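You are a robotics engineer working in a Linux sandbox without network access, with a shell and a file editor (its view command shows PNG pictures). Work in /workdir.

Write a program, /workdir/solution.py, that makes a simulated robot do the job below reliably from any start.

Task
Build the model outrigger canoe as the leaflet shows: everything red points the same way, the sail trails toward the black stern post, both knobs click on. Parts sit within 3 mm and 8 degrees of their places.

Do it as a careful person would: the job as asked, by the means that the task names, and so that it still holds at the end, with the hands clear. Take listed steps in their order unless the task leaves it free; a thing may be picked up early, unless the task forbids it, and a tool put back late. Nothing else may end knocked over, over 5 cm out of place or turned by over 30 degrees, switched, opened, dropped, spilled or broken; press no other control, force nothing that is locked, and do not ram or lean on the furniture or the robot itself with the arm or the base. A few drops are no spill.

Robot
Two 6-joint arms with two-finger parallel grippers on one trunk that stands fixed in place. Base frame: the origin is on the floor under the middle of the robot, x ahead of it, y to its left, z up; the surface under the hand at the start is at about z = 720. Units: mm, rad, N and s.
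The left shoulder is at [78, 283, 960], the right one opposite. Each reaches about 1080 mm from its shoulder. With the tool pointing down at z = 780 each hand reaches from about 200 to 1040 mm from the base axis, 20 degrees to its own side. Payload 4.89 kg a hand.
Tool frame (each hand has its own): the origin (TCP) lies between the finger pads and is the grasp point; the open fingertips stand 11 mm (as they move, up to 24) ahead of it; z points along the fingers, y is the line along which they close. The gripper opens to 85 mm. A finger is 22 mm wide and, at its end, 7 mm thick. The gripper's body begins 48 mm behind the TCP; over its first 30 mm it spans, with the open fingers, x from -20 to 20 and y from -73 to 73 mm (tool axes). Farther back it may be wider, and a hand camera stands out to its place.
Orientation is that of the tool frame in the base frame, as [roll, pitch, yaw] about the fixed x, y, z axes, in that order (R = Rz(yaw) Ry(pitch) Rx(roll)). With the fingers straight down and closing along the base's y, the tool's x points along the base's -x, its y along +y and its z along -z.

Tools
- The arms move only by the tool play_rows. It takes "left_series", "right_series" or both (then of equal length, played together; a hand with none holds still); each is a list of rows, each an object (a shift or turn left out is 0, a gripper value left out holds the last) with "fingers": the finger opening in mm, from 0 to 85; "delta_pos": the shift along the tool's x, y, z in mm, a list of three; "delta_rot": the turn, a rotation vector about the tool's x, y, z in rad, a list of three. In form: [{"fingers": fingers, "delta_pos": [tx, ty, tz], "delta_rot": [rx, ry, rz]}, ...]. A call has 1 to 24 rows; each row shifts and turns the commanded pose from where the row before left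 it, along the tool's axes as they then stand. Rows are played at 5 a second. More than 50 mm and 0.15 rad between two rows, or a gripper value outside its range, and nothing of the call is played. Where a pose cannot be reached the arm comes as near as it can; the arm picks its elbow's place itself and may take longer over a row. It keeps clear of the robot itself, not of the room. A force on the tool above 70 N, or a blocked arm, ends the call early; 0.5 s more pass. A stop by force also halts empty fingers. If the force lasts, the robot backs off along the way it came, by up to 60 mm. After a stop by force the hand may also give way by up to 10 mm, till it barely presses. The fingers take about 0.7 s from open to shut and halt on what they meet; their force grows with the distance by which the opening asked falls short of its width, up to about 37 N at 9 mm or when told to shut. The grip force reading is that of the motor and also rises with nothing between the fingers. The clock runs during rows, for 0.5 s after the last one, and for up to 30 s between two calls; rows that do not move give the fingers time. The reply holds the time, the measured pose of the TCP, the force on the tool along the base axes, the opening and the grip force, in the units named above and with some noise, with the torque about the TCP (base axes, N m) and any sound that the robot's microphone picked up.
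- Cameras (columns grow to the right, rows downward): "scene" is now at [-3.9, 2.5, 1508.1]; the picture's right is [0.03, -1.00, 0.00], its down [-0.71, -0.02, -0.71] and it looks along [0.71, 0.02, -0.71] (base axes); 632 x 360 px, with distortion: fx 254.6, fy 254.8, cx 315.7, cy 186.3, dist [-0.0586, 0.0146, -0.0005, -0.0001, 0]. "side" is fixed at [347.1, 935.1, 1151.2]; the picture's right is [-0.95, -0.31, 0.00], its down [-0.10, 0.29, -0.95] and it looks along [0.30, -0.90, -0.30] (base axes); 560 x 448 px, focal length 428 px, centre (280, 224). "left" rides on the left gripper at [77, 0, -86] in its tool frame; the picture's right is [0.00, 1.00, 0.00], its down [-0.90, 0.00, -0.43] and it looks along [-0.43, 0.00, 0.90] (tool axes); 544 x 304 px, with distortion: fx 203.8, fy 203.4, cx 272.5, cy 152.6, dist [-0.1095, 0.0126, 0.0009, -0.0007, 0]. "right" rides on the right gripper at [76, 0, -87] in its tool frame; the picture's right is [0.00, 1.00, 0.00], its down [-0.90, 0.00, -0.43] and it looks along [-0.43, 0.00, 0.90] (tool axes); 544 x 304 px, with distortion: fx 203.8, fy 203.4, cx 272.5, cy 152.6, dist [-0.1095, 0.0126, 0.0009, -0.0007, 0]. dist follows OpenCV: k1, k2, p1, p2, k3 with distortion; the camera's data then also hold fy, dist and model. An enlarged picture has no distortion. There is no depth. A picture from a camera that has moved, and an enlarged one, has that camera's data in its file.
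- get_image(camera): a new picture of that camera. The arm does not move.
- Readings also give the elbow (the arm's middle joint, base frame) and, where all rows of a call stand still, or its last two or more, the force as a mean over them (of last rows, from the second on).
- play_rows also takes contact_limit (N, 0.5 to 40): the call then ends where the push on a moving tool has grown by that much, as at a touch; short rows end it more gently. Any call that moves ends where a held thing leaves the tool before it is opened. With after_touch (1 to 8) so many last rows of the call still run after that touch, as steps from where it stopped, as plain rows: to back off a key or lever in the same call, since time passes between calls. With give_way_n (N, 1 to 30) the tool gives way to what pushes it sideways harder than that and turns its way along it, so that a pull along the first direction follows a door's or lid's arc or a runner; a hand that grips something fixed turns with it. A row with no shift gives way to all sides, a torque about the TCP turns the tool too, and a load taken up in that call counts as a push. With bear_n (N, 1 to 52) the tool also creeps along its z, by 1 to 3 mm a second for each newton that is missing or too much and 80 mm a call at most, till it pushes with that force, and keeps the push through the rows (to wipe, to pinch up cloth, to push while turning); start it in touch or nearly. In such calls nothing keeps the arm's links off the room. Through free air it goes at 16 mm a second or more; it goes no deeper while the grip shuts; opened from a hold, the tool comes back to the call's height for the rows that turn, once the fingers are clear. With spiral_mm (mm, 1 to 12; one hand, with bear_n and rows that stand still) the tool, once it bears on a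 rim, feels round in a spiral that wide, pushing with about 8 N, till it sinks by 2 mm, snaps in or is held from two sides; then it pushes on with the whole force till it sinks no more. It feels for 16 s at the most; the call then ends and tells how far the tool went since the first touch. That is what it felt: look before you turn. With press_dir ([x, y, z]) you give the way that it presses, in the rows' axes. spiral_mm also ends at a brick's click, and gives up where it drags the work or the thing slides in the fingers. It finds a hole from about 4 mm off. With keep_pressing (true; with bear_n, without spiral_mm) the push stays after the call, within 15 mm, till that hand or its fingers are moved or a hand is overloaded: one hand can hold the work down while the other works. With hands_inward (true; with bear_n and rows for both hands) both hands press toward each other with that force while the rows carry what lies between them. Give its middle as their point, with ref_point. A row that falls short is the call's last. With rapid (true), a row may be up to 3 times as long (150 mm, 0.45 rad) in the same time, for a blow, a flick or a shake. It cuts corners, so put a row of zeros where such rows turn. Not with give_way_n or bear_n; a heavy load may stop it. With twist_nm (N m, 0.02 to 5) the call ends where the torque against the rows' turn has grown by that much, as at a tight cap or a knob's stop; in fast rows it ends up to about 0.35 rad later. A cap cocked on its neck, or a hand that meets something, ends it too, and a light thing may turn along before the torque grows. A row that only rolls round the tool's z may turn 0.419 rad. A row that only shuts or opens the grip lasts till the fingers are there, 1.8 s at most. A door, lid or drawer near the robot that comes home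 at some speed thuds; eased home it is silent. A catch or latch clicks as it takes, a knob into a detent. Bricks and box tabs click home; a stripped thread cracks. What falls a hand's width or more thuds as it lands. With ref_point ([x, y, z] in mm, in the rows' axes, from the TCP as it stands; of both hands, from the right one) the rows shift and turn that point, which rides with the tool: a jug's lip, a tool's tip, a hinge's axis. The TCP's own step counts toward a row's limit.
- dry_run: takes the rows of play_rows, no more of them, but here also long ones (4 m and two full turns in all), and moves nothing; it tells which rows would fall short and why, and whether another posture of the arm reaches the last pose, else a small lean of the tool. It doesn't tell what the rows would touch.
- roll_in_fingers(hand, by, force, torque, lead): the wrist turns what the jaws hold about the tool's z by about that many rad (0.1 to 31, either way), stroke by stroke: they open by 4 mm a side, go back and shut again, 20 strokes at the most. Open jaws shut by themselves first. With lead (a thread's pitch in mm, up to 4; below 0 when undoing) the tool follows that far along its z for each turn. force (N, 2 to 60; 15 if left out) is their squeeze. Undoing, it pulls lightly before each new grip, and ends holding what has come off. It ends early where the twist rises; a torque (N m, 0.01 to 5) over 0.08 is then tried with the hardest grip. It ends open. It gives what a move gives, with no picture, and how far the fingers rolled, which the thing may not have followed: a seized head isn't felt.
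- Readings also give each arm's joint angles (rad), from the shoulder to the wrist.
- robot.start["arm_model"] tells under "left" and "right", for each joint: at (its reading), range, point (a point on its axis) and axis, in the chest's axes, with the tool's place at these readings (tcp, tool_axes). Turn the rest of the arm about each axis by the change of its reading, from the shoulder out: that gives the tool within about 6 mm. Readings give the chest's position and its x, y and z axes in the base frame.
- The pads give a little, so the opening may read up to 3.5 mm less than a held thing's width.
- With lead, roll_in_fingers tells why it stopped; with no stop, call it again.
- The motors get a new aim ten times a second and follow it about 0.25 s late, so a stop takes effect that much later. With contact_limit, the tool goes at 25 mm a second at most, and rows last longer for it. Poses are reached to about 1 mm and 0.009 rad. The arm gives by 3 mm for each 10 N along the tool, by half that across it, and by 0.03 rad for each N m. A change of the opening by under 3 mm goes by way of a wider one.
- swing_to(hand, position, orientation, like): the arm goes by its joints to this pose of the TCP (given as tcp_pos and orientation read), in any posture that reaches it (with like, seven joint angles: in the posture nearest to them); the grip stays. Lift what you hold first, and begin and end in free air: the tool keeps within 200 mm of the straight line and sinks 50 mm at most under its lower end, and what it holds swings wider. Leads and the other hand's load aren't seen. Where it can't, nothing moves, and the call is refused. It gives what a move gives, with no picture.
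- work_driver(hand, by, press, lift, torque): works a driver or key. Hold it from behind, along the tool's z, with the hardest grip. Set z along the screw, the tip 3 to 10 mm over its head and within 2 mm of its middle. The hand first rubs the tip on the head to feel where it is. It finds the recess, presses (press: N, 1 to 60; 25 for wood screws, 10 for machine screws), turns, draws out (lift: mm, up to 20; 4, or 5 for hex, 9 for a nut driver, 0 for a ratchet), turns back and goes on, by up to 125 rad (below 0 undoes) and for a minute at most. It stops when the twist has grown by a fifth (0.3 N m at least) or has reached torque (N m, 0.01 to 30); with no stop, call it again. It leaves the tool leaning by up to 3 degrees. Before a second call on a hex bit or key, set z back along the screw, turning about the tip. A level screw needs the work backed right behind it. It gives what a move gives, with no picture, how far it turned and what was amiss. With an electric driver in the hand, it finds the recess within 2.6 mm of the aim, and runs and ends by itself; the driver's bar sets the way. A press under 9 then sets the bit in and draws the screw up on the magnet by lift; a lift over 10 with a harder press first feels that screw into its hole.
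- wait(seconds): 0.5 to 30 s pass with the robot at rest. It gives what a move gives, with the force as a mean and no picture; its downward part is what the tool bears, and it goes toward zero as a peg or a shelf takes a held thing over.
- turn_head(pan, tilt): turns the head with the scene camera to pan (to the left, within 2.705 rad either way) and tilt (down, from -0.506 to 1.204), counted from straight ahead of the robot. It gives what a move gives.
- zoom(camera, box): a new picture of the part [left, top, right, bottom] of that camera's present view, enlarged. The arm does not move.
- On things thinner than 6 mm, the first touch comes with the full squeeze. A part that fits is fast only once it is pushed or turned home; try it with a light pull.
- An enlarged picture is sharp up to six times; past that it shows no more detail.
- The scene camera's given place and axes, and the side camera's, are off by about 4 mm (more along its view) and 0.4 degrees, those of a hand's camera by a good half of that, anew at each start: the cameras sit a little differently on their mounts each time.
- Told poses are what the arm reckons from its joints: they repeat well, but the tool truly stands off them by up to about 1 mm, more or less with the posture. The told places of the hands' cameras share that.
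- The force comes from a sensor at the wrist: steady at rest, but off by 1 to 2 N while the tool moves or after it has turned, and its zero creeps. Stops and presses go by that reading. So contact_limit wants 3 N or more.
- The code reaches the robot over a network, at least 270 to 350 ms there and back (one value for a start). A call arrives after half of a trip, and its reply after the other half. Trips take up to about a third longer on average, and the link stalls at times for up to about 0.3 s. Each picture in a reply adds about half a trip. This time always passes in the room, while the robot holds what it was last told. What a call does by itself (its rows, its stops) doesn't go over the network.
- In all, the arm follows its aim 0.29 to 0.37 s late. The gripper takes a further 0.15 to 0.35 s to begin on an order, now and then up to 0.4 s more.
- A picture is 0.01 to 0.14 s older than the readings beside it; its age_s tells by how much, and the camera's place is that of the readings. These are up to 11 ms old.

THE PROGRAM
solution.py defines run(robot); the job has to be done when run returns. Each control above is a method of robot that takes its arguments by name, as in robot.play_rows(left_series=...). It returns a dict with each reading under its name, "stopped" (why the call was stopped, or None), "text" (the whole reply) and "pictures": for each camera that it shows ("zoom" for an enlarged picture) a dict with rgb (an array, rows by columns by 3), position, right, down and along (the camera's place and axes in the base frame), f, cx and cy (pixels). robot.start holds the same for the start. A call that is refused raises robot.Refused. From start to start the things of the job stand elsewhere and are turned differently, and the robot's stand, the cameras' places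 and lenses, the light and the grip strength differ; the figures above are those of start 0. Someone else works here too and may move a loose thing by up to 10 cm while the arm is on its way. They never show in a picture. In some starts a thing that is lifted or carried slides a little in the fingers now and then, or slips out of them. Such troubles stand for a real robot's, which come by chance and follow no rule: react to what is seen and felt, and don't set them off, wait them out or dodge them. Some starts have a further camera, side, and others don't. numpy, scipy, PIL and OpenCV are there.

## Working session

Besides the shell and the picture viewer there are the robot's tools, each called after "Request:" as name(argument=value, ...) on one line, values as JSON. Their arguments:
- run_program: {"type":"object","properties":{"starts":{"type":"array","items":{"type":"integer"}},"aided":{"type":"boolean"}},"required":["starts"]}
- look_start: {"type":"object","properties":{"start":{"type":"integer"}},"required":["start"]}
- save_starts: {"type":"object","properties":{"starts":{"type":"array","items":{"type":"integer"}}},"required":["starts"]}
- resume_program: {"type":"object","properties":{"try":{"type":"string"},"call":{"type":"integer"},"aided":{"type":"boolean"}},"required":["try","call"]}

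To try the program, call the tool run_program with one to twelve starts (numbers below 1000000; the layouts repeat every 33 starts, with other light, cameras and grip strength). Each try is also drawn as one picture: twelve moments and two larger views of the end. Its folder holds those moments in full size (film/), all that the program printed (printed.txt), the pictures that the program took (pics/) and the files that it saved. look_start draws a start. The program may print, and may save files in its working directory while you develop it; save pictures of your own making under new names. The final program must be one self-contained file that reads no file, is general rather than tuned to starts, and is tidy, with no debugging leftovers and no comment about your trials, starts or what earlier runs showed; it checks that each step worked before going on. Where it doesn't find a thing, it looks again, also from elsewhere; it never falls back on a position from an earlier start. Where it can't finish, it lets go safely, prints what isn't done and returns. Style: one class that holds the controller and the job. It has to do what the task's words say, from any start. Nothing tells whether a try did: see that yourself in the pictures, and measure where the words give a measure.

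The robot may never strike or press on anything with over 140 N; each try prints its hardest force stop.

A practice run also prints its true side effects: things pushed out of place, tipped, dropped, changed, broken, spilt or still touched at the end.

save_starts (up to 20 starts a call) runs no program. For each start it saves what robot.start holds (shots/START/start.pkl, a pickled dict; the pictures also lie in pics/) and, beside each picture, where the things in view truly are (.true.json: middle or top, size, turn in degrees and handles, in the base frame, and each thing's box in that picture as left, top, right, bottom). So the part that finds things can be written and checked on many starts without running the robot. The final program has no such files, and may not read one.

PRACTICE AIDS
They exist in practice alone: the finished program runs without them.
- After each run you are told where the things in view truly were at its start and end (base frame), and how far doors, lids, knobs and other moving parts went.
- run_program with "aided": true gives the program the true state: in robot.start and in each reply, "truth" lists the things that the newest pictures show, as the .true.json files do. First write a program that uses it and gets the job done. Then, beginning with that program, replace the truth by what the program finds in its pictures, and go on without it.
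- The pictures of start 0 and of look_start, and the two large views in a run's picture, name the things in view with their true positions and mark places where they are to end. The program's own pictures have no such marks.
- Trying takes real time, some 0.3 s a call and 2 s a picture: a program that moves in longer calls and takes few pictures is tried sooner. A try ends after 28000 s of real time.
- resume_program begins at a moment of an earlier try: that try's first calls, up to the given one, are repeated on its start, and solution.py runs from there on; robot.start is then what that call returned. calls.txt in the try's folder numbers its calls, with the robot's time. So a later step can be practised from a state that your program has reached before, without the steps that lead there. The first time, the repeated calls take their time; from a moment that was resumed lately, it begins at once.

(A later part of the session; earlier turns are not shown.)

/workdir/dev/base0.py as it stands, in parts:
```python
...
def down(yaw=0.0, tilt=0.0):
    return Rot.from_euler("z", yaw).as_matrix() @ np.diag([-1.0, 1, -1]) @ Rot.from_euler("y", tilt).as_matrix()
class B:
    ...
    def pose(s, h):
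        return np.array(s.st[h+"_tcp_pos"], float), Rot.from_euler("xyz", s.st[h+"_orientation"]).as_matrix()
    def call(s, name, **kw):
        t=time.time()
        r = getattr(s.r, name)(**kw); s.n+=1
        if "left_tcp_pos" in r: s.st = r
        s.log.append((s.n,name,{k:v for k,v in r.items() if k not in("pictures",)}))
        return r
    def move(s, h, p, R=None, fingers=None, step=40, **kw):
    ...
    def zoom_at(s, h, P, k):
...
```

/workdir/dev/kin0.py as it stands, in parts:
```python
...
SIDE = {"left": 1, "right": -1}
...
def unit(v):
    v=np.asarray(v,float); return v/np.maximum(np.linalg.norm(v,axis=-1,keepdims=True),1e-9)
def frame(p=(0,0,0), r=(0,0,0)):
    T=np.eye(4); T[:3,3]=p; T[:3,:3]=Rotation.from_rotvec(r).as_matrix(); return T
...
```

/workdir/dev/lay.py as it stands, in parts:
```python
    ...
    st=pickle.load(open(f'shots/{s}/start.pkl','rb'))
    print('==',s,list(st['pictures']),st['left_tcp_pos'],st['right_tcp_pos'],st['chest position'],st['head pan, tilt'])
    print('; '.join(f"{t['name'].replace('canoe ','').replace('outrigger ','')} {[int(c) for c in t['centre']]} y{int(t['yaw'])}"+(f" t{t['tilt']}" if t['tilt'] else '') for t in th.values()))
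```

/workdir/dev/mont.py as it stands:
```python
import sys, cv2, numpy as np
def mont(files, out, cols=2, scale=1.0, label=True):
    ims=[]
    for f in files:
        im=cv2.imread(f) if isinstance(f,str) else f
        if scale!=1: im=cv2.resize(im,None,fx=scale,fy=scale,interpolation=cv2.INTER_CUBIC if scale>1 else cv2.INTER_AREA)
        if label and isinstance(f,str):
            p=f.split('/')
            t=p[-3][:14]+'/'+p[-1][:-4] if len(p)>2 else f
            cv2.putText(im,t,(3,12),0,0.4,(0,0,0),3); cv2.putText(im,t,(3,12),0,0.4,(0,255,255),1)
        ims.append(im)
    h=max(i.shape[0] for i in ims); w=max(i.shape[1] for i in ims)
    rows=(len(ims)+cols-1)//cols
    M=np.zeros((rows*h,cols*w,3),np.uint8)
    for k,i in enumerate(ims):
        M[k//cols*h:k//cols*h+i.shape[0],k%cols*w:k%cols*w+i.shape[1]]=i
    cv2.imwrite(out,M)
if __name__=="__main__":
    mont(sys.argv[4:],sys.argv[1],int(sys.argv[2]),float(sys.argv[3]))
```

View /tmp/m.png

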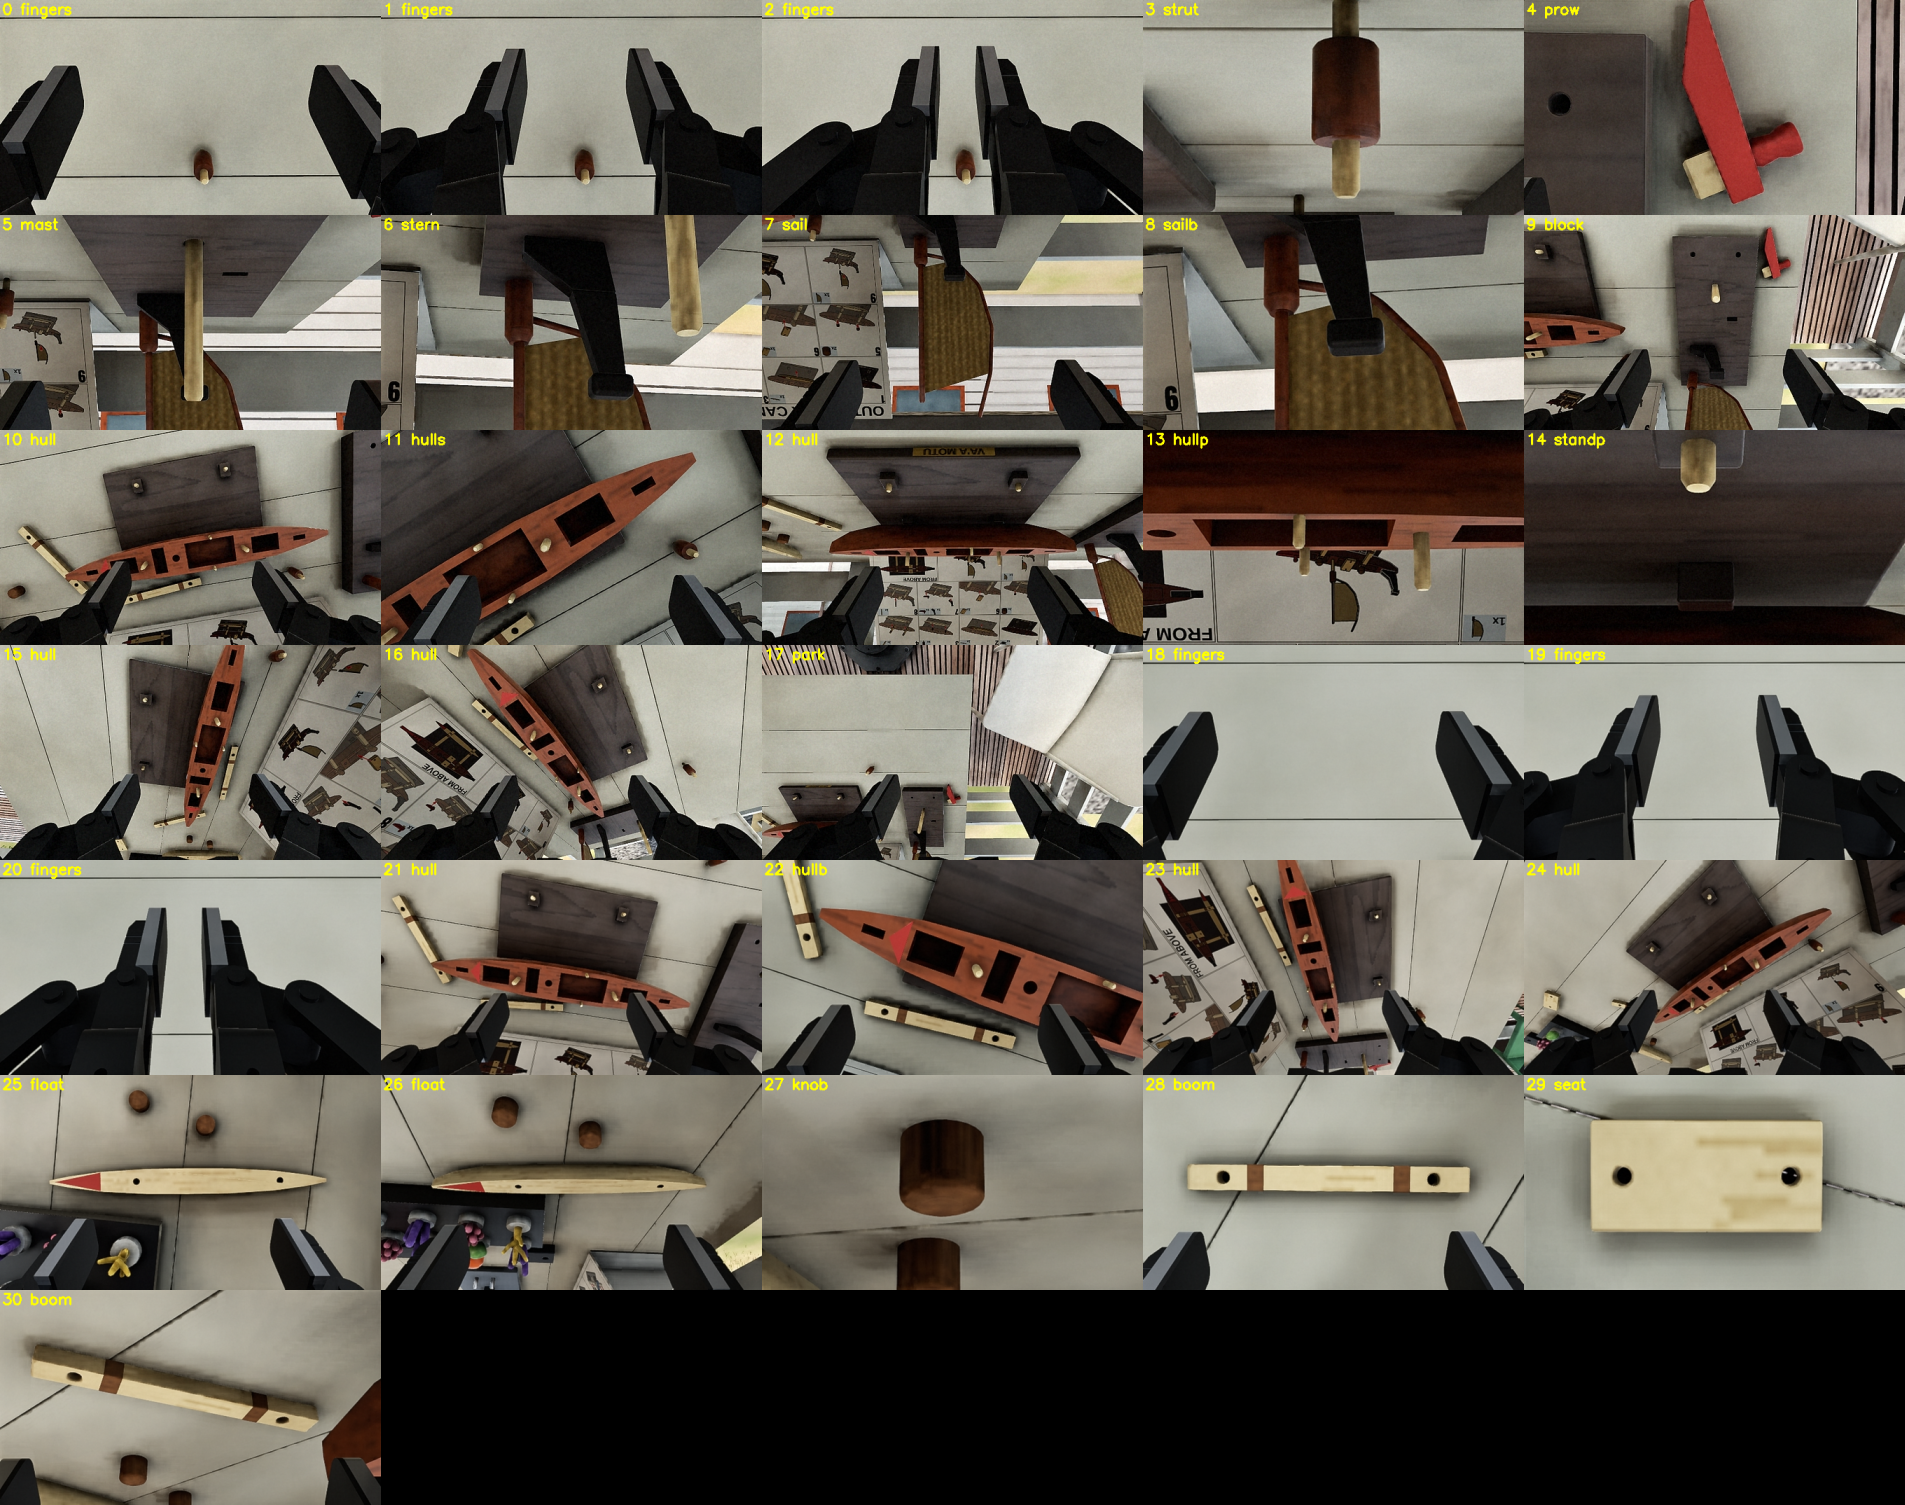

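```bash
cd /workdir; cat > dev/rect.py <<'EOF'
import numpy as np, cv2, pickle
def proj(pic,P):
    d=P-pic['position']; z=d@pic['along']
    return np.stack([pic['cx']+pic['f']*(d@pic['right'])/z, pic['cy']+pic['f']*(d@pic['down'])/z],-1)
def rect(pic,o,u,v,ur,vr,sc,grid=10,gamma=0.7):
    a=np.arange(ur[0],ur[1],1/sc); b=np.arange(vr[1],vr[0],-1/sc)
    P=np.array(o,float)+a[None,:,None]*np.array(u)+b[:,None,None]*np.array(v)
    m=proj(pic,P).astype(np.float32)
    im=cv2.remap(pic['rgb'][:,:,::-1],m[...,0],m[...,1],cv2.INTER_CUBIC)
    im=(255*(im/255.)**gamma).astype(np.uint8)
    g=im.copy()
    for x in range(int(np.ceil(ur[0]/grid))*grid,int(ur[1]),grid):
        c=int(round((x-ur[0])*sc)); cv2.line(g,(c,0),(c,len(b)),(255,255,0),1)
    for y in range(int(np.ceil(vr[0]/grid))*grid,int(vr[1]),grid):
        c=int(round((vr[1]-y)*sc)); cv2.line(g,(0,c),(len(a),c),(255,255,0),1)
    im=cv2.addWeighted(im,.7,g,.3,0)
    for x in range(int(np.ceil(ur[0]/grid))*grid,int(ur[1]),grid):
        cv2.putText(im,str(x),(int((x-ur[0])*sc)-8,10),0,0.35,(255,0,0),1)
    for y in range(int(np.ceil(vr[0]/grid))*grid,int(vr[1]),grid):
        cv2.putText(im,str(y),(0,int((vr[1]-y)*sc)+4),0,0.35,(255,0,0),1)
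    return im
def yaw(a): a=np.radians(a); return np.array([np.cos(a),np.sin(a),0])
def hcat(L):
    h=max(i.shape[0] for i in L); return np.hstack([np.pad(i,((0,h-i.shape[0]),(0,4),(0,0))) for i in L])
def vcat(L):
    w=max(i.shape[1] for i in L); return np.vstack([np.pad(i,((0,4),(0,w-i.shape[1]),(0,0))) for i in L])
EOF
cat > /tmp/t.py <<'EOF'
exec(open('dev/rect.py').read())
D=pickle.load(open('data/cap17.pkl','rb')); P=[d['pic'] for d in D]; Z=[0,0,1]
A=hcat([rect(P[11],(740,20,785),yaw(-90),yaw(0),(-195,20),(-35,35),4.5),rect(P[22],(740,20,785),yaw(-90),yaw(0),(0,195),(-35,35),4.5)])
B=rect(P[25],(822,-394,742),yaw(-174),yaw(-84),(-140,140),(-18,18),6)
B2=rect(P[26],np.array((822,-394,720)),yaw(-174),Z,(-140,140),(-12,34),6)
C=hcat([rect(P[28],(720,-232,730),yaw(30),yaw(120),(-82,82),(-12,12),7),rect(P[29],(550,-385,729),yaw(106),yaw(196),(-35,35),(-18,18),8,5)])
E=hcat([rect(P[3],(522,208,720),yaw(-90),Z,(-12,12),(-2,50),9,5),rect(P[4],(625,446,732),yaw(-158),yaw(112),(-42,42),(-27,27),9,5),rect(P[27],(765,-319,720),yaw(-100),Z,(-14,14),(-7,24),9,5),rect(P[14],(625,90,720),yaw(-90),Z,(-14,14),(10,40),9,5),rect(P[13],(740,20,785),yaw(-90),Z,(-80,-15),(-12,30),8,5)])
cv2.imwrite('/tmp/m.png',vcat([A,B,B2,C,E]))
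EOF
python3 /tmp/t.py
```

```text
(no output)
```

View /tmp/m.png

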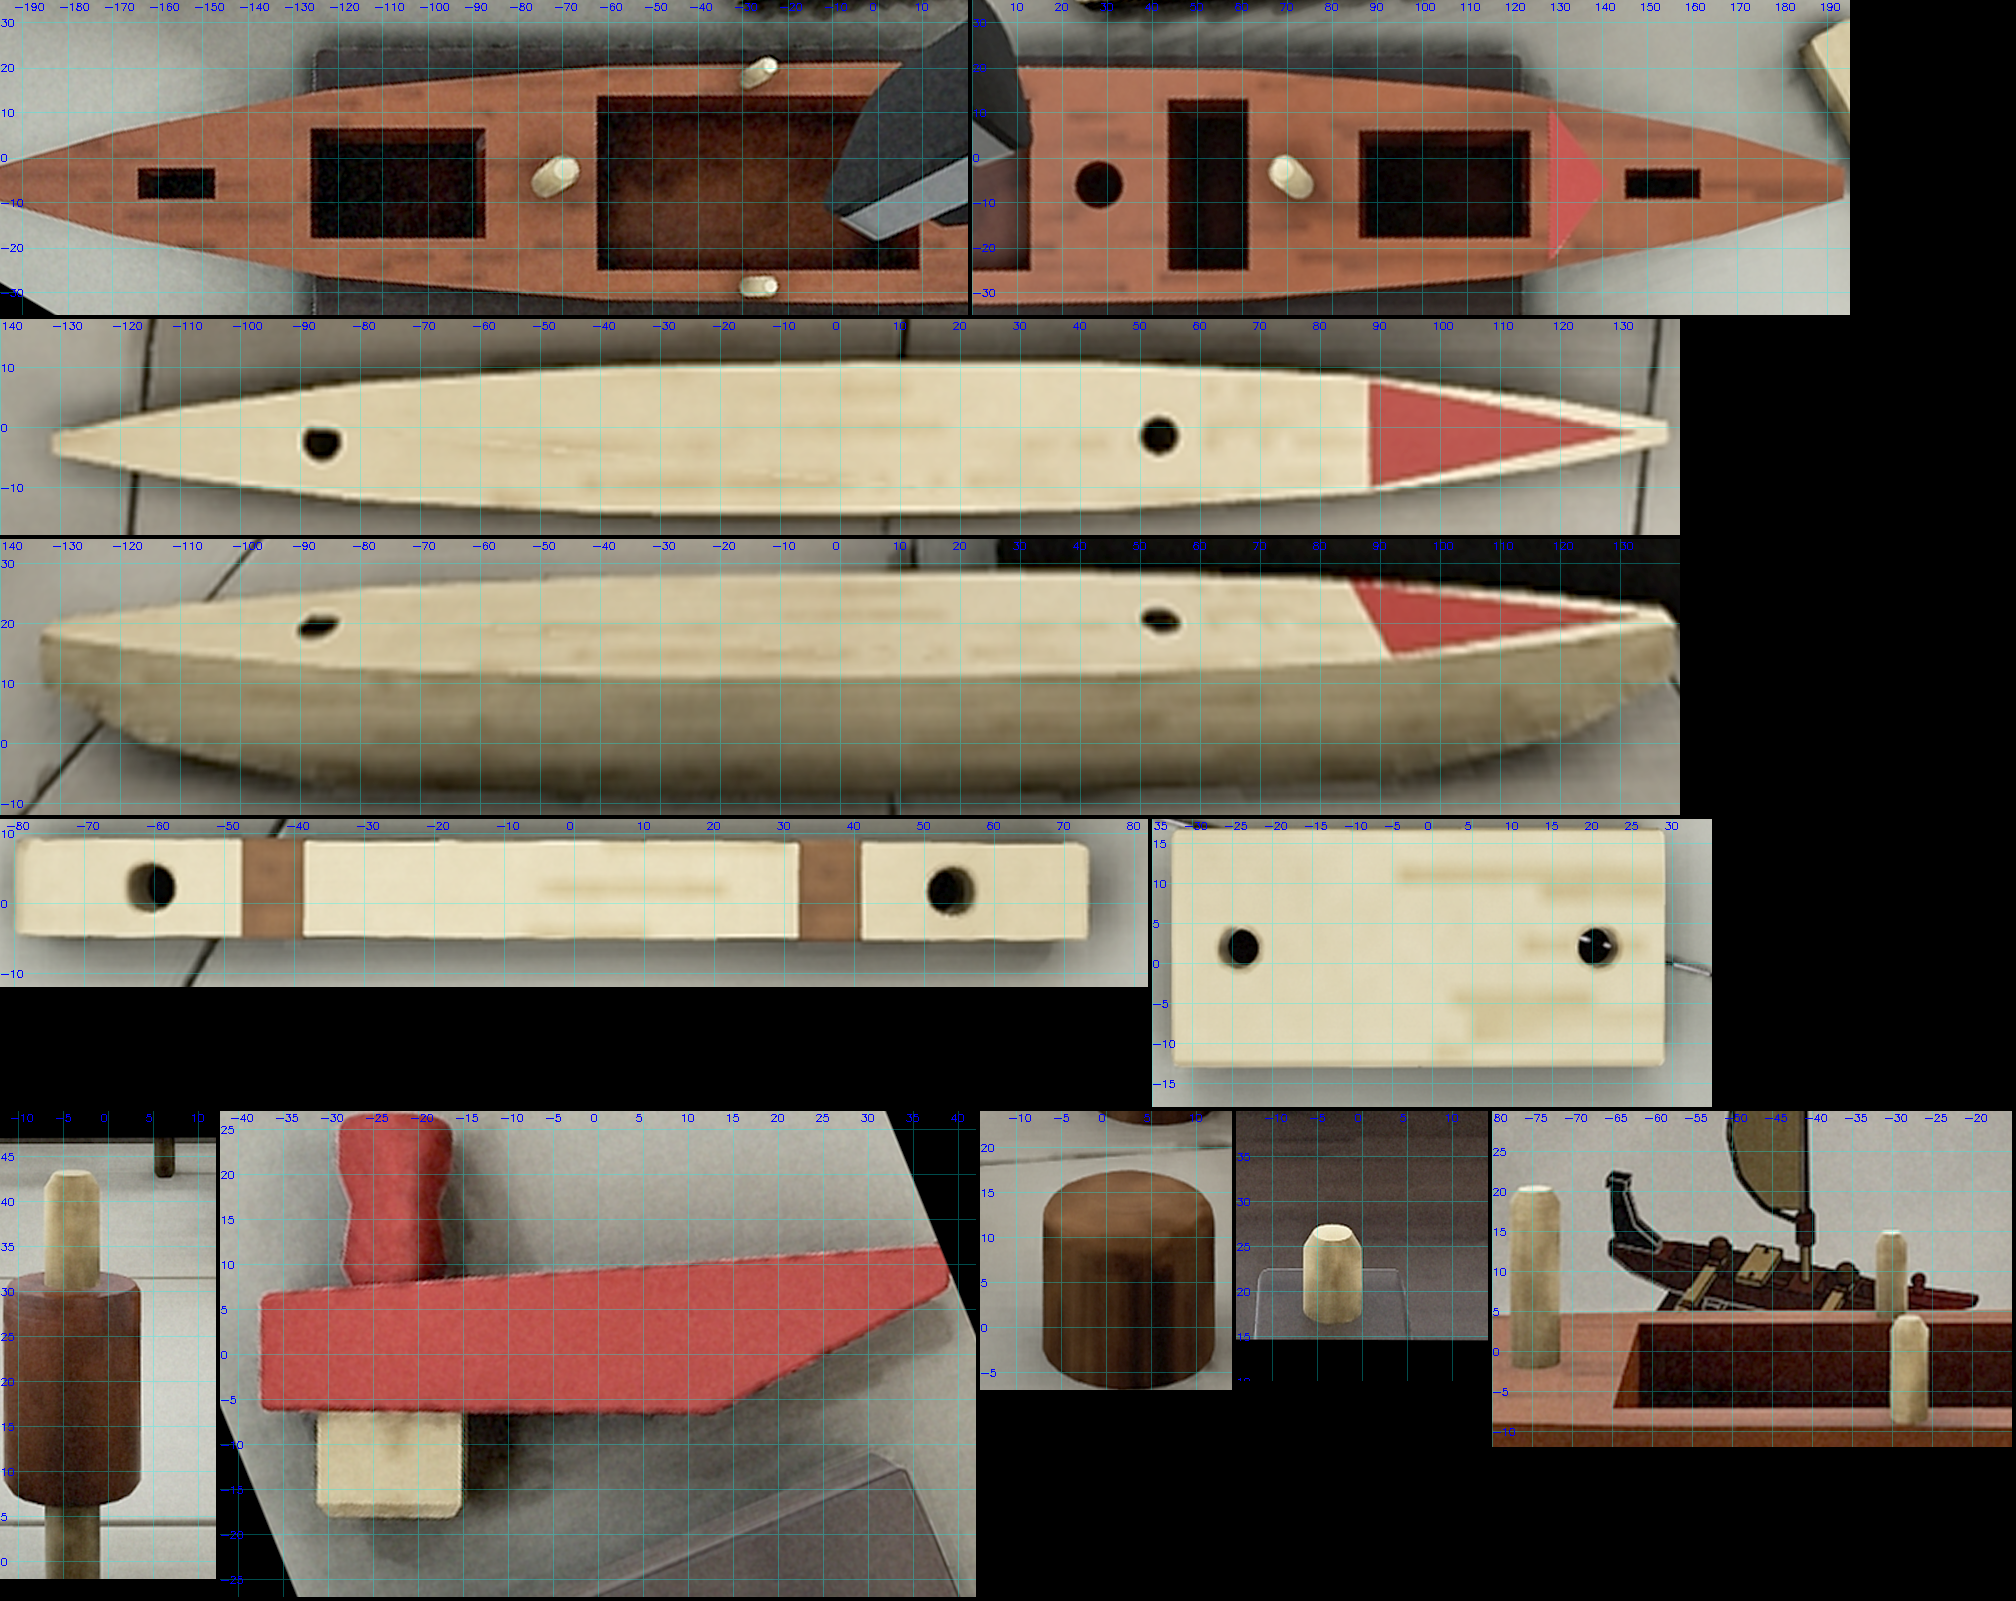

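```bash
cd /workdir; cat > dev/geo.py <<'EOF'
"joint fit of part dimensions and camera mounts on the close-ups"
exec(open('dev/kin0.py').read()); exec(open('dev/rect.py').read())
from scipy.spatial import ConvexHull
from scipy.optimize import least_squares
from scipy import ndimage
def ap(T,P): return P@T[:3,:3].T+T[:3,3]
def topo(V):
    H=ConvexHull(V); pl,idx=np.unique(H.equations.round(5),axis=0,return_inverse=True); E=[]
    for a,(s,nb) in enumerate(zip(H.simplices,H.neighbors)):
        for k in range(3):
            if a<nb[k] and idx[a]!=idx[nb[k]]: E.append((s[k-1],s[k-2],idx[a],idx[nb[k]]))
    return pl,np.array(E)
def box(x,y,z): return np.array([(a,b,c) for a in x for b in y for c in z],float)
def lathe(prof,x=0,y=0,n=32):
    t=np.arange(n)*2*np.pi/n
    return np.concatenate([np.c_[x+r*np.cos(t),y+r*np.sin(t),z+0*t] for r,z in prof])
def tip(w): return -33.0+np.sqrt(57.49**2-(w/2-5.6)**2)
G=dict(ft=6.5,fy=0,fr=3,deck=65,sx=150,sl=8.2,sw=3.2,mx=27,mr=5.2,w1=-59.5,w2=11,w3=42,w4=59.5,w5=84,w6=121,ww=19,wv=12,px=70,ph=24,pr=3,qx=-26.5,qy=22.5,qh=12,qr=2,
 h0=26,h1=25,h2=20,h3=11,h4=3.5,by0=-150,by1=40,bx=120,bz=12,fy0=-115,fz=21,fh=8.5,fx=70,hl=190)
def fingers(g,w):
    t=np.linspace(0,np.pi/2,6); r=g['fr']
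    pr=[(s*(11-r+r*np.cos(a)),tip(w)-r+r*np.sin(a)) for a in t for s in(1,-1)]+[(11,tip(w)-24),(-11,tip(w)-24)]
    return [np.array([(x,s*(w/2+y),z) for x,z in pr for y in(g['fy'],g['ft'])]) for s in(1,-1)]
def hull(g,w):
    d=g['deck']; top=(d-.1,d+.02)
    S=[np.array([(a*x,b*y,z) for x,y in((0.01,g['h0']),(60,g['h1']),(120,g['h2']),(164,g['h3']),(g['hl'],g['h4'])) for a in(1,-1) for b in(1,-1) for z in(d-.1,d)])]
    S+=[box((g['w1'],g['w2']),(-g['ww'],g['ww']),top),box((g['w3'],g['w4']),(-g['ww'],g['ww']),top),lathe([(g['mr'],z) for z in top],g['mx'])]
    S+=[box((-g['bx'],g['bx']),(g['by0'],g['by1']),(0,g['bz']))]
    peg=lambda r,z,h,x,y: lathe([(r,z),(r,z+h-.75*r),(.6*r,z+h)],x,y)
    for s in(1,-1):
        S+=[box((s*g['w5'],s*g['w6']),(-g['wv'],g['wv']),top),box((s*g['sx']-g['sl'],s*g['sx']+g['sl']),(-g['sw'],g['sw']),top),
            peg(g['pr'],d,g['ph'],s*g['px'],0),peg(g['qr'],d,g['qh'],g['qx'],s*g['qy']),peg(g['pr'],g['fz'],g['fh'],s*g['fx'],g['fy0'])]
    return S
def cam_of(d):
    p=d['pic']; C=frame(p['position']); C[:3,:3]=Rotation.from_matrix(np.c_[p['right'],p['down'],p['along']]).as_matrix(); return C
def px(d,C,P):
    Q=ap(np.linalg.inv(C),P); p=d['pic']; return Q[:,:2]/Q[:,2:]*p['f']+[p['cx']-PX,p['cy']-PX]
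PX=0.5
def samples(d,C,S,occ):
    o=C[:3,3]; tp=[topo(V) for V in S+occ]; I=[];off=0
    for V,(pl,E) in zip(S,tp):
        fr=pl[:,:3]@o+pl[:,3]>0; uv=px(d,C,V)
        for a,b,f1,f2 in E:
            if fr[f1]!=fr[f2] or (fr[f1] and pl[f1,:3]@pl[f2,:3]<.6):
                n=int(np.linalg.norm(uv[a]-uv[b])/3+np.random.rand())
                I+=[(a+off,b+off,(k+.5)/n) for k in range(n)]
        off+=len(V)
    I=np.array(I); a,b,t=I[:,0].astype(int),I[:,1].astype(int),I[:,2:]
    V=np.concatenate(S); P=V[a]*(1-t)+V[b]*t; L=np.linalg.norm(P-o,axis=1); D=(P-o)/L[:,None]; ok=np.ones(len(P),bool)
    for pl,_ in tp:
        den=D@pl[:,:3].T+1e-12; tt=-(pl[:,:3]@o+pl[:,3]+.005)/den
        t0=np.where(den<0,tt,-1e9).max(1); t1=np.where(den>0,tt,1e9).min(1); ok&=~((t0<t1)&(t0<L-.3)&(t0>0))
    uv=px(d,C,P); ok&=(uv>8).all(1)&(uv<[536,298]).all(1)
    tg=unit(px(d,C,V[b])-px(d,C,V[a])); return a[ok],b[ok],t[ok],uv[ok],np.c_[-tg[ok,1],tg[ok,0]]
def search(d,uv,n,L):
    im=cv2.GaussianBlur(d['pic']['rgb'].astype(np.float32),(0,0),.7); s=np.arange(-L,L+.01,.125)
    m=(uv[:,None]+s[None,:,None]*n[:,None]).astype(np.float32); pr=cv2.remap(im,m[...,0],m[...,1],cv2.INTER_CUBIC,borderMode=cv2.BORDER_REPLICATE)
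    g=np.linalg.norm(ndimage.gaussian_filter1d(pr,4,1,order=1),axis=2)*8; k=(g*np.exp(-.5*(s/L/1.2)**2)).argmax(1)
    return uv+n*s[k,None], (g.max(1)>5)&(k>4)&(k<len(s)-5)
if __name__=="__main__":
    D=pickle.load(open('data/cap17.pkl','rb')); use=[i for i,d in enumerate(D) if d['tag'][:4] in('fing','hull','stan')]
    keys=list(G); x=np.zeros(12+3+len(keys)+3*len(use))
    sig=np.r_[[2.5]*3,[.004]*3,[2.5]*3,[.004]*3,1,1,.003,[.02 if k=='hl' else 3 for k in keys],[.4]*3*len(use)]
    def state(x,j):
        d=D[use[j]]; g={k:G[k]+v for k,v in zip(keys,x[15:])}; m=x[:6] if d['hand']=='left' else x[6:12]
        C=cam_of(d)@frame(m[:3],m[3:])
        if d['tag']=='fingers': return d,C,[ap(d['T'],V) for V in fingers(g,d['w'])]
        e=x[15+len(keys)+3*j:][:3]
        return d,C,[ap(frame(np.r_[740+x[12],20+x[13],720]+e,(0,0,-np.pi/2+x[14])),V) for V in hull(g,0)]
    x[0]=-3.5; x[1]=2;x[7]=3;x[12]=-2
    for L in (12,8,5,3,2,2):
        obs=[]
        for j in range(len(use)):
            d,C,S=state(x,j)
            occ=[] if d['tag']=='fingers' else [ap(d['T'],V) for s in(1,-1) for V in (box((-14,14),(s*39,s*58),(-30,15)),box((-22,22),(s*30,s*80),(-70,-22)))]
            a,b,t,uv,n=samples(d,C,S,occ); q,ok=search(d,uv,n,L)
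            if d['tag']=='fingers':
                V=ap(np.linalg.inv(d['T']),np.concatenate(S)); ok&=(V[a]*(1-t)+V[b]*t)[:,2]>tip(d['w'])-23
            obs.append((a[ok],b[ok],t[ok],q[ok],n[ok]))
        def res(x,split=False):
            R=[]
            for j,(a,b,t,q,n) in enumerate(obs):
                d,C,S=state(x,j); V=np.concatenate(S); r=((px(d,C,V[a]*(1-t)+V[b]*t)-q)*n).sum(1); R.append(r)
            if split: return R
            r=np.concatenate(R); c=L/4
            return np.r_[np.sign(r)*c*np.sqrt(np.log1p((r/c)**2)),x/sig]
        x=least_squares(res,x,x_scale=sig,max_nfev=8).x
        print(L,[round(float(np.median(abs(r))),2) for r in res(x,True)])
    print(x[:15].round(4).tolist()); print({k:round(float(G[k]+v),2) for k,v in zip(keys,x[15:])}); print(x[15+len(keys):].reshape(-1,3).round(1).tolist())
    for d in D:
        m=x[:6] if d['hand']=='left' else x[6:12]; C=cam_of(d)@frame(m[:3],m[3:]); d['pic']=dict(d['pic'],position=C[:3,3],right=C[:3,0],down=C[:3,1],along=C[:3,2],cx=d['pic']['cx']-PX,cy=d['pic']['cy']-PX)
    pickle.dump(D,open('data/cap17c.pkl','wb'))
EOF
time python3 dev/geo.py
```

```text
12 [0.61, 0.32, 0.39, 0.77, 0.57, 1.46, 0.42, 0.93, 0.69, 0.45, 1.16, 0.42, 0.41, 0.75, 0.45, 0.72, 2.99]
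8 [0.51, 0.21, 0.21, 0.2, 0.16, 1.17, 0.19, 0.7, 0.23, 0.17, 0.47, 0.14, 0.17, 0.29, 0.19, 0.24, 0.38]
5 [0.22, 0.19, 0.16, 0.16, 0.12, 0.39, 0.17, 0.66, 0.17, 0.13, 0.19, 0.1, 0.13, 0.22, 0.09, 0.18, 0.19]
3 [0.16, 0.17, 0.11, 0.12, 0.11, 0.25, 0.14, 0.35, 0.13, 0.12, 0.14, 0.1, 0.14, 0.18, 0.1, 0.15, 0.15]
2 [0.14, 0.13, 0.12, 0.11, 0.12, 0.16, 0.13, 0.25, 0.11, 0.12, 0.12, 0.11, 0.13, 0.14, 0.11, 0.13, 0.13]
2 [0.13, 0.12, 0.13, 0.12, 0.12, 0.14, 0.13, 0.25, 0.13, 0.12, 0.12, 0.12, 0.13, 0.13, 0.11, 0.13, 0.13]
[-4.4304, 1.7744, 2.4597, -0.001, 0.0025, 0.0008, 2.4393, 2.0828, -0.5206, 0.0019, -0.0003, 0.0012, -5.0236, 0.2636, 0.0009]
{'ft': 6.72, 'fy': 0.13, 'fr': 4.94, 'deck': 67.17, 'sx': 150.34, 'sl': 8.32, 'sw': 3.27, 'mx': 26.07, 'mr': 5.25, 'w1': -59.09, 'w2': 10.95, 'w3': 41.23, 'w4': 59.02, 'w5': 83.3, 'w6': 121.18, 'ww': 18.95, 'wv': 11.91, 'px': 70.18, 'ph': 21.08, 'pr': 3.06, 'qx': -26.08, 'qy': 22.56, 'qh': 11.03, 'qr': 2.08, 'h0': 26.14, 'h1': 25.17, 'h2': 19.92, 'h3': 11.12, 'h4': 3.51, 'by0': -145.3, 'by1': 33.65, 'bx': 124.62, 'bz': 11.61, 'fy0': -115.35, 'fz': 23.05, 'fh': 8.09, 'fx': 70.08, 'hl': 190.0}
[[0.0, -0.0, -0.0], [0.0, -0.0, -0.0], [-0.0, 0.0, -0.0], [0.1, -0.1, 0.0], [-0.7, -0.3, 0.2], [1.0, -0.1, 0.2], [0.0, -0.5, 0.1], [-0.1, -0.7, 0.1], [-1.4, 1.1, -0.0], [1.4, 0.7, 0.6], [0.0, 0.0, 0.0], [0.0, 0.0, 0.0], [-0.0, 0.0, -0.0], [0.1, -0.1, 0.4], [-0.3, 0.2, 0.2], [-0.9, 0.7, 0.4], [-0.0, -0.9, 0.4]]
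real	1m20.828s
user	1m31.246s
sys	0m0.641s
```

```bash
cd /workdir
cat > /tmp/t.py <<'EOF'
exec(open('dev/rect.py').read())
D=pickle.load(open('data/cap17c.pkl','rb')); P=[d['pic'] for d in D]; Z=[0,0,1]
A=hcat([rect(P[6],(779,337,720),yaw(-91),Z,(-36,36),(10,115),7,5,.4),rect(P[7],(846,354,720),yaw(-91),Z,(-60,60),(10,262),3,10),rect(P[8],(846,354,720),yaw(-91),Z,(-30,55),(10,100),6,5,.5),rect(P[5],(675,354,720),yaw(-91),Z,(-12,12),(15,118),7,5),rect(P[9],(735,353,742),yaw(-91),yaw(-1),(-72,72),(-142,142),2.6,10)])
E=hcat([rect(P[3],(522,208,720),yaw(-90),Z,(-12,12),(-2,50),9,5),rect(P[4],(625,446,732),yaw(-158),yaw(112),(-42,42),(-27,27),9,5),rect(P[27],(765,-319,720),yaw(-100),Z,(-14,14),(-7,24),9,5),rect(P[12],(735,20,720),yaw(-90),Z,(-200,10),(-10,95),3.5,10)])
cv2.imwrite('/tmp/m.png',vcat([A,E]))
EOF
python3 /tmp/t.py
```

```text
(no output)
```

View /tmp/m.png

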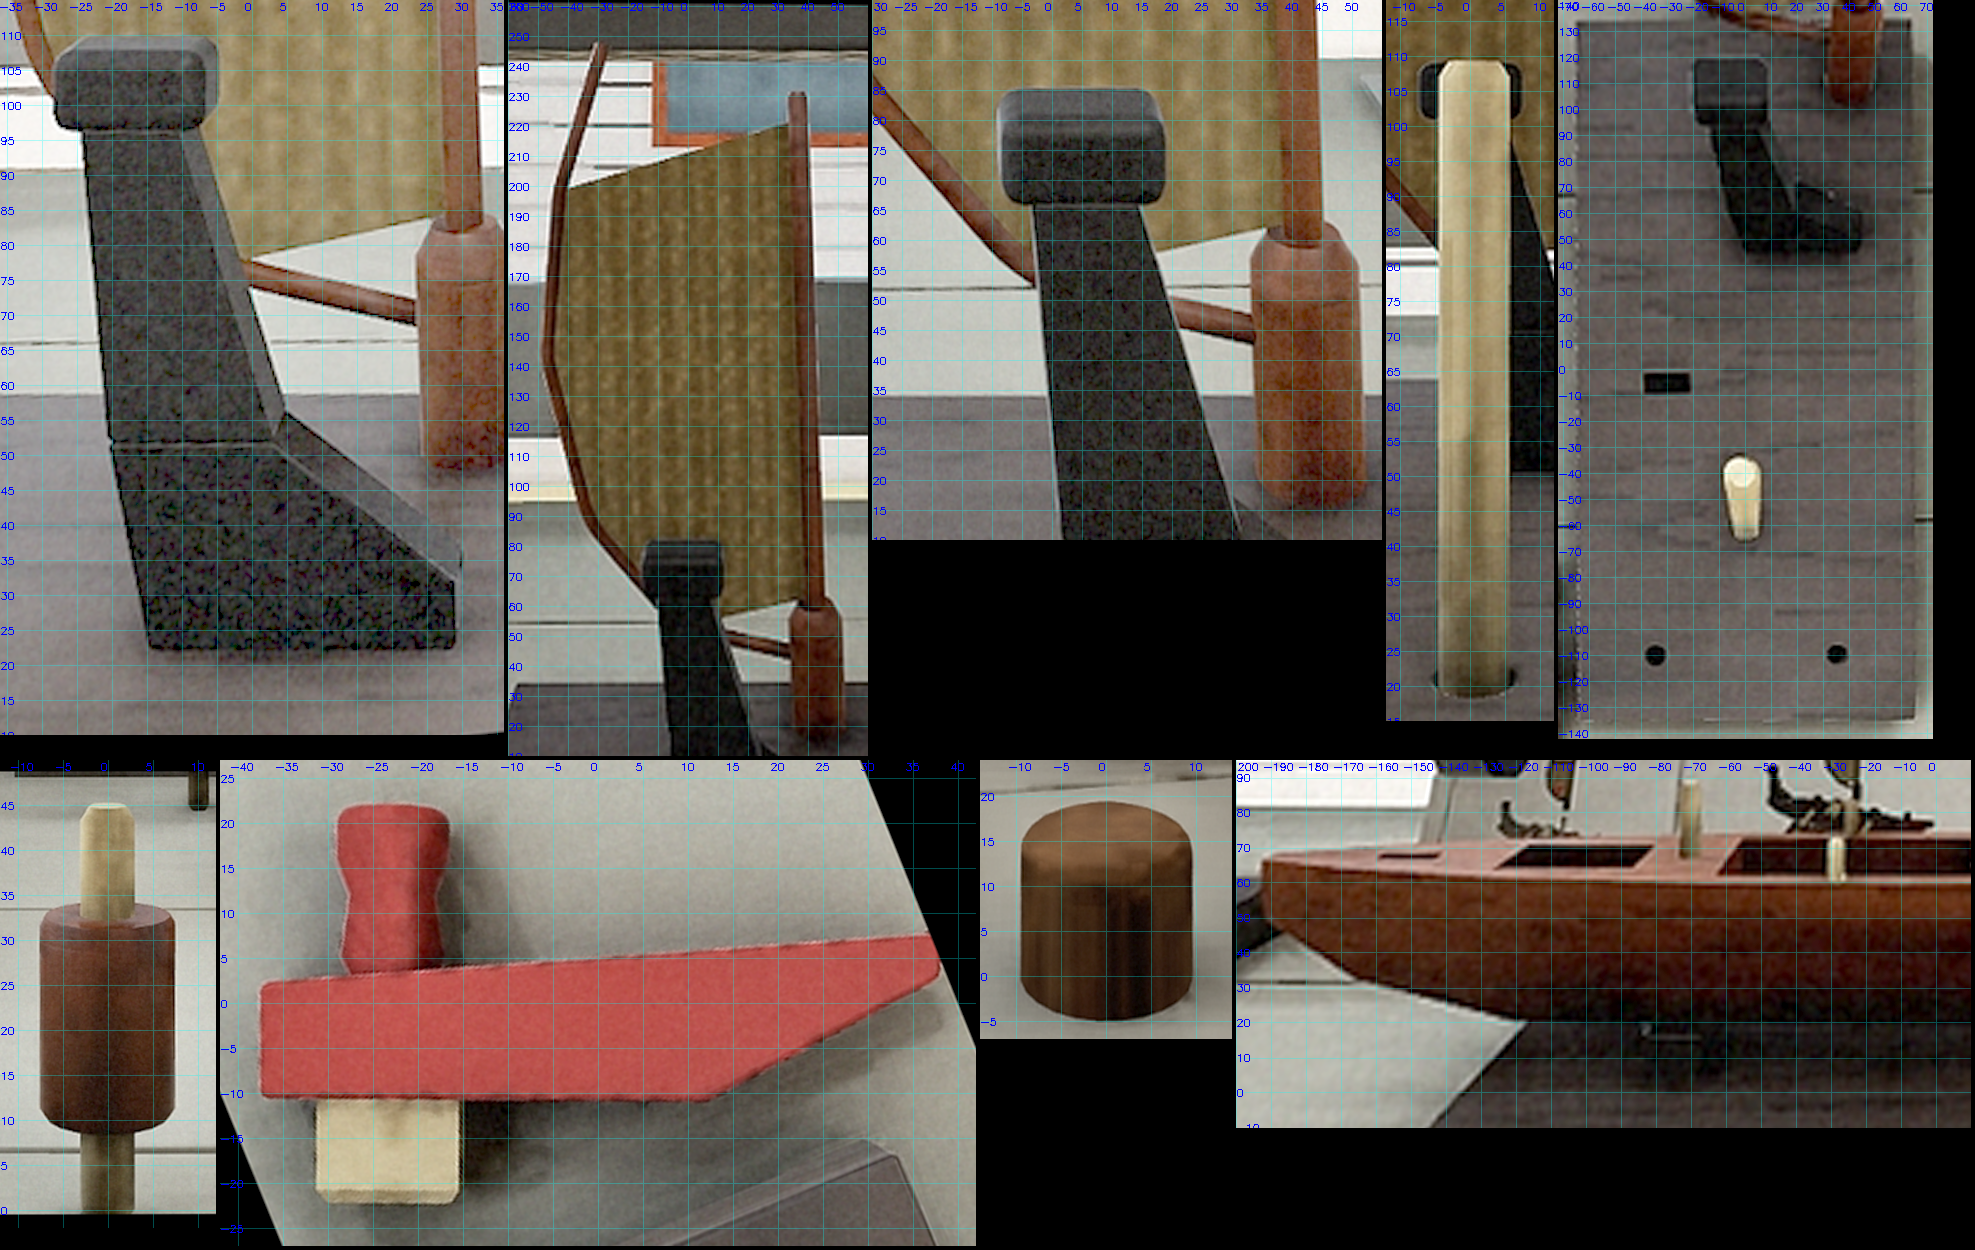

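```bash
cd /workdir; cat dev/base0.py dev/kin0.py > solution.py; cat >> solution.py <<'EOF'
def run(robot):
    b = B(robot); out=[]; truth=robot.start["truth"]
    def keep(tag,h,r):
        T=None
        if h in SIDE:
            p,R=b.pose(h); T=frame(p); T[:3,:3]=R
        out.append(dict(tag=tag,hand=h,T=T,w=b.st.get(h+"_grip_width"),pic=list(r["pictures"].values())[0],truth=r.get("truth"),truth0=truth))
    for h in SIDE: b.move(h,[480,SIDE[h]*640,1030],down(SIDE[h]*0.5))
    b.call("turn_head",pan=0,tilt=0.85)
    r=b.call("get_image",camera="scene"); keep("scene","scene",r); pic=r["pictures"]["scene"]
    for x,y in ((-.28,-.1),(.28,-.1),(-.34,.2),(.34,.2)):
        w=.32 if y<0 else .38
        keep("tile","scene",b.call("zoom",camera="scene",box=[pic["cx"]+pic["f"]*(x-w),pic["cy"]+pic["f"]*(y-w*.55),pic["cx"]+pic["f"]*(x+w),pic["cy"]+pic["f"]*(y+w*.55)]))
    for h in SIDE:
        b.move(h,[430,SIDE[h]*200,950],down(0,0.4))
        for w in (80,20):
            b.call("play_rows",**{h+"_series":[{"fingers":w},{},{}]})
            p,R=b.pose(h); keep("fingers",h,b.zoom_at(h,p+R[:,2]*10,2.3 if w>50 else 5))
        b.move(h,[720,SIDE[h]*200,1040],down(0,-0.1),fingers=85)
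        keep("wide",h,b.zoom_at(h,[720,SIDE[h]*200,720],1.3))
        for t in truth:
            n=t["name"]
            if n in (("outrigger float","boom","canoe seat","boom knob") if h=="right" else ("strut","prow board","stern post")):
                keep(n,h,b.zoom_at(h,t["centre"],{"outrigger float":2,"boom":3}.get(n,5)))
        b.move(h,[480,SIDE[h]*640,1030])
    pickle.dump(out,open("cap.pkl","wb"))
EOF
sed -i 's/^        print(s.n, "move".*$//' solution.py
```

```text
(no output)
```

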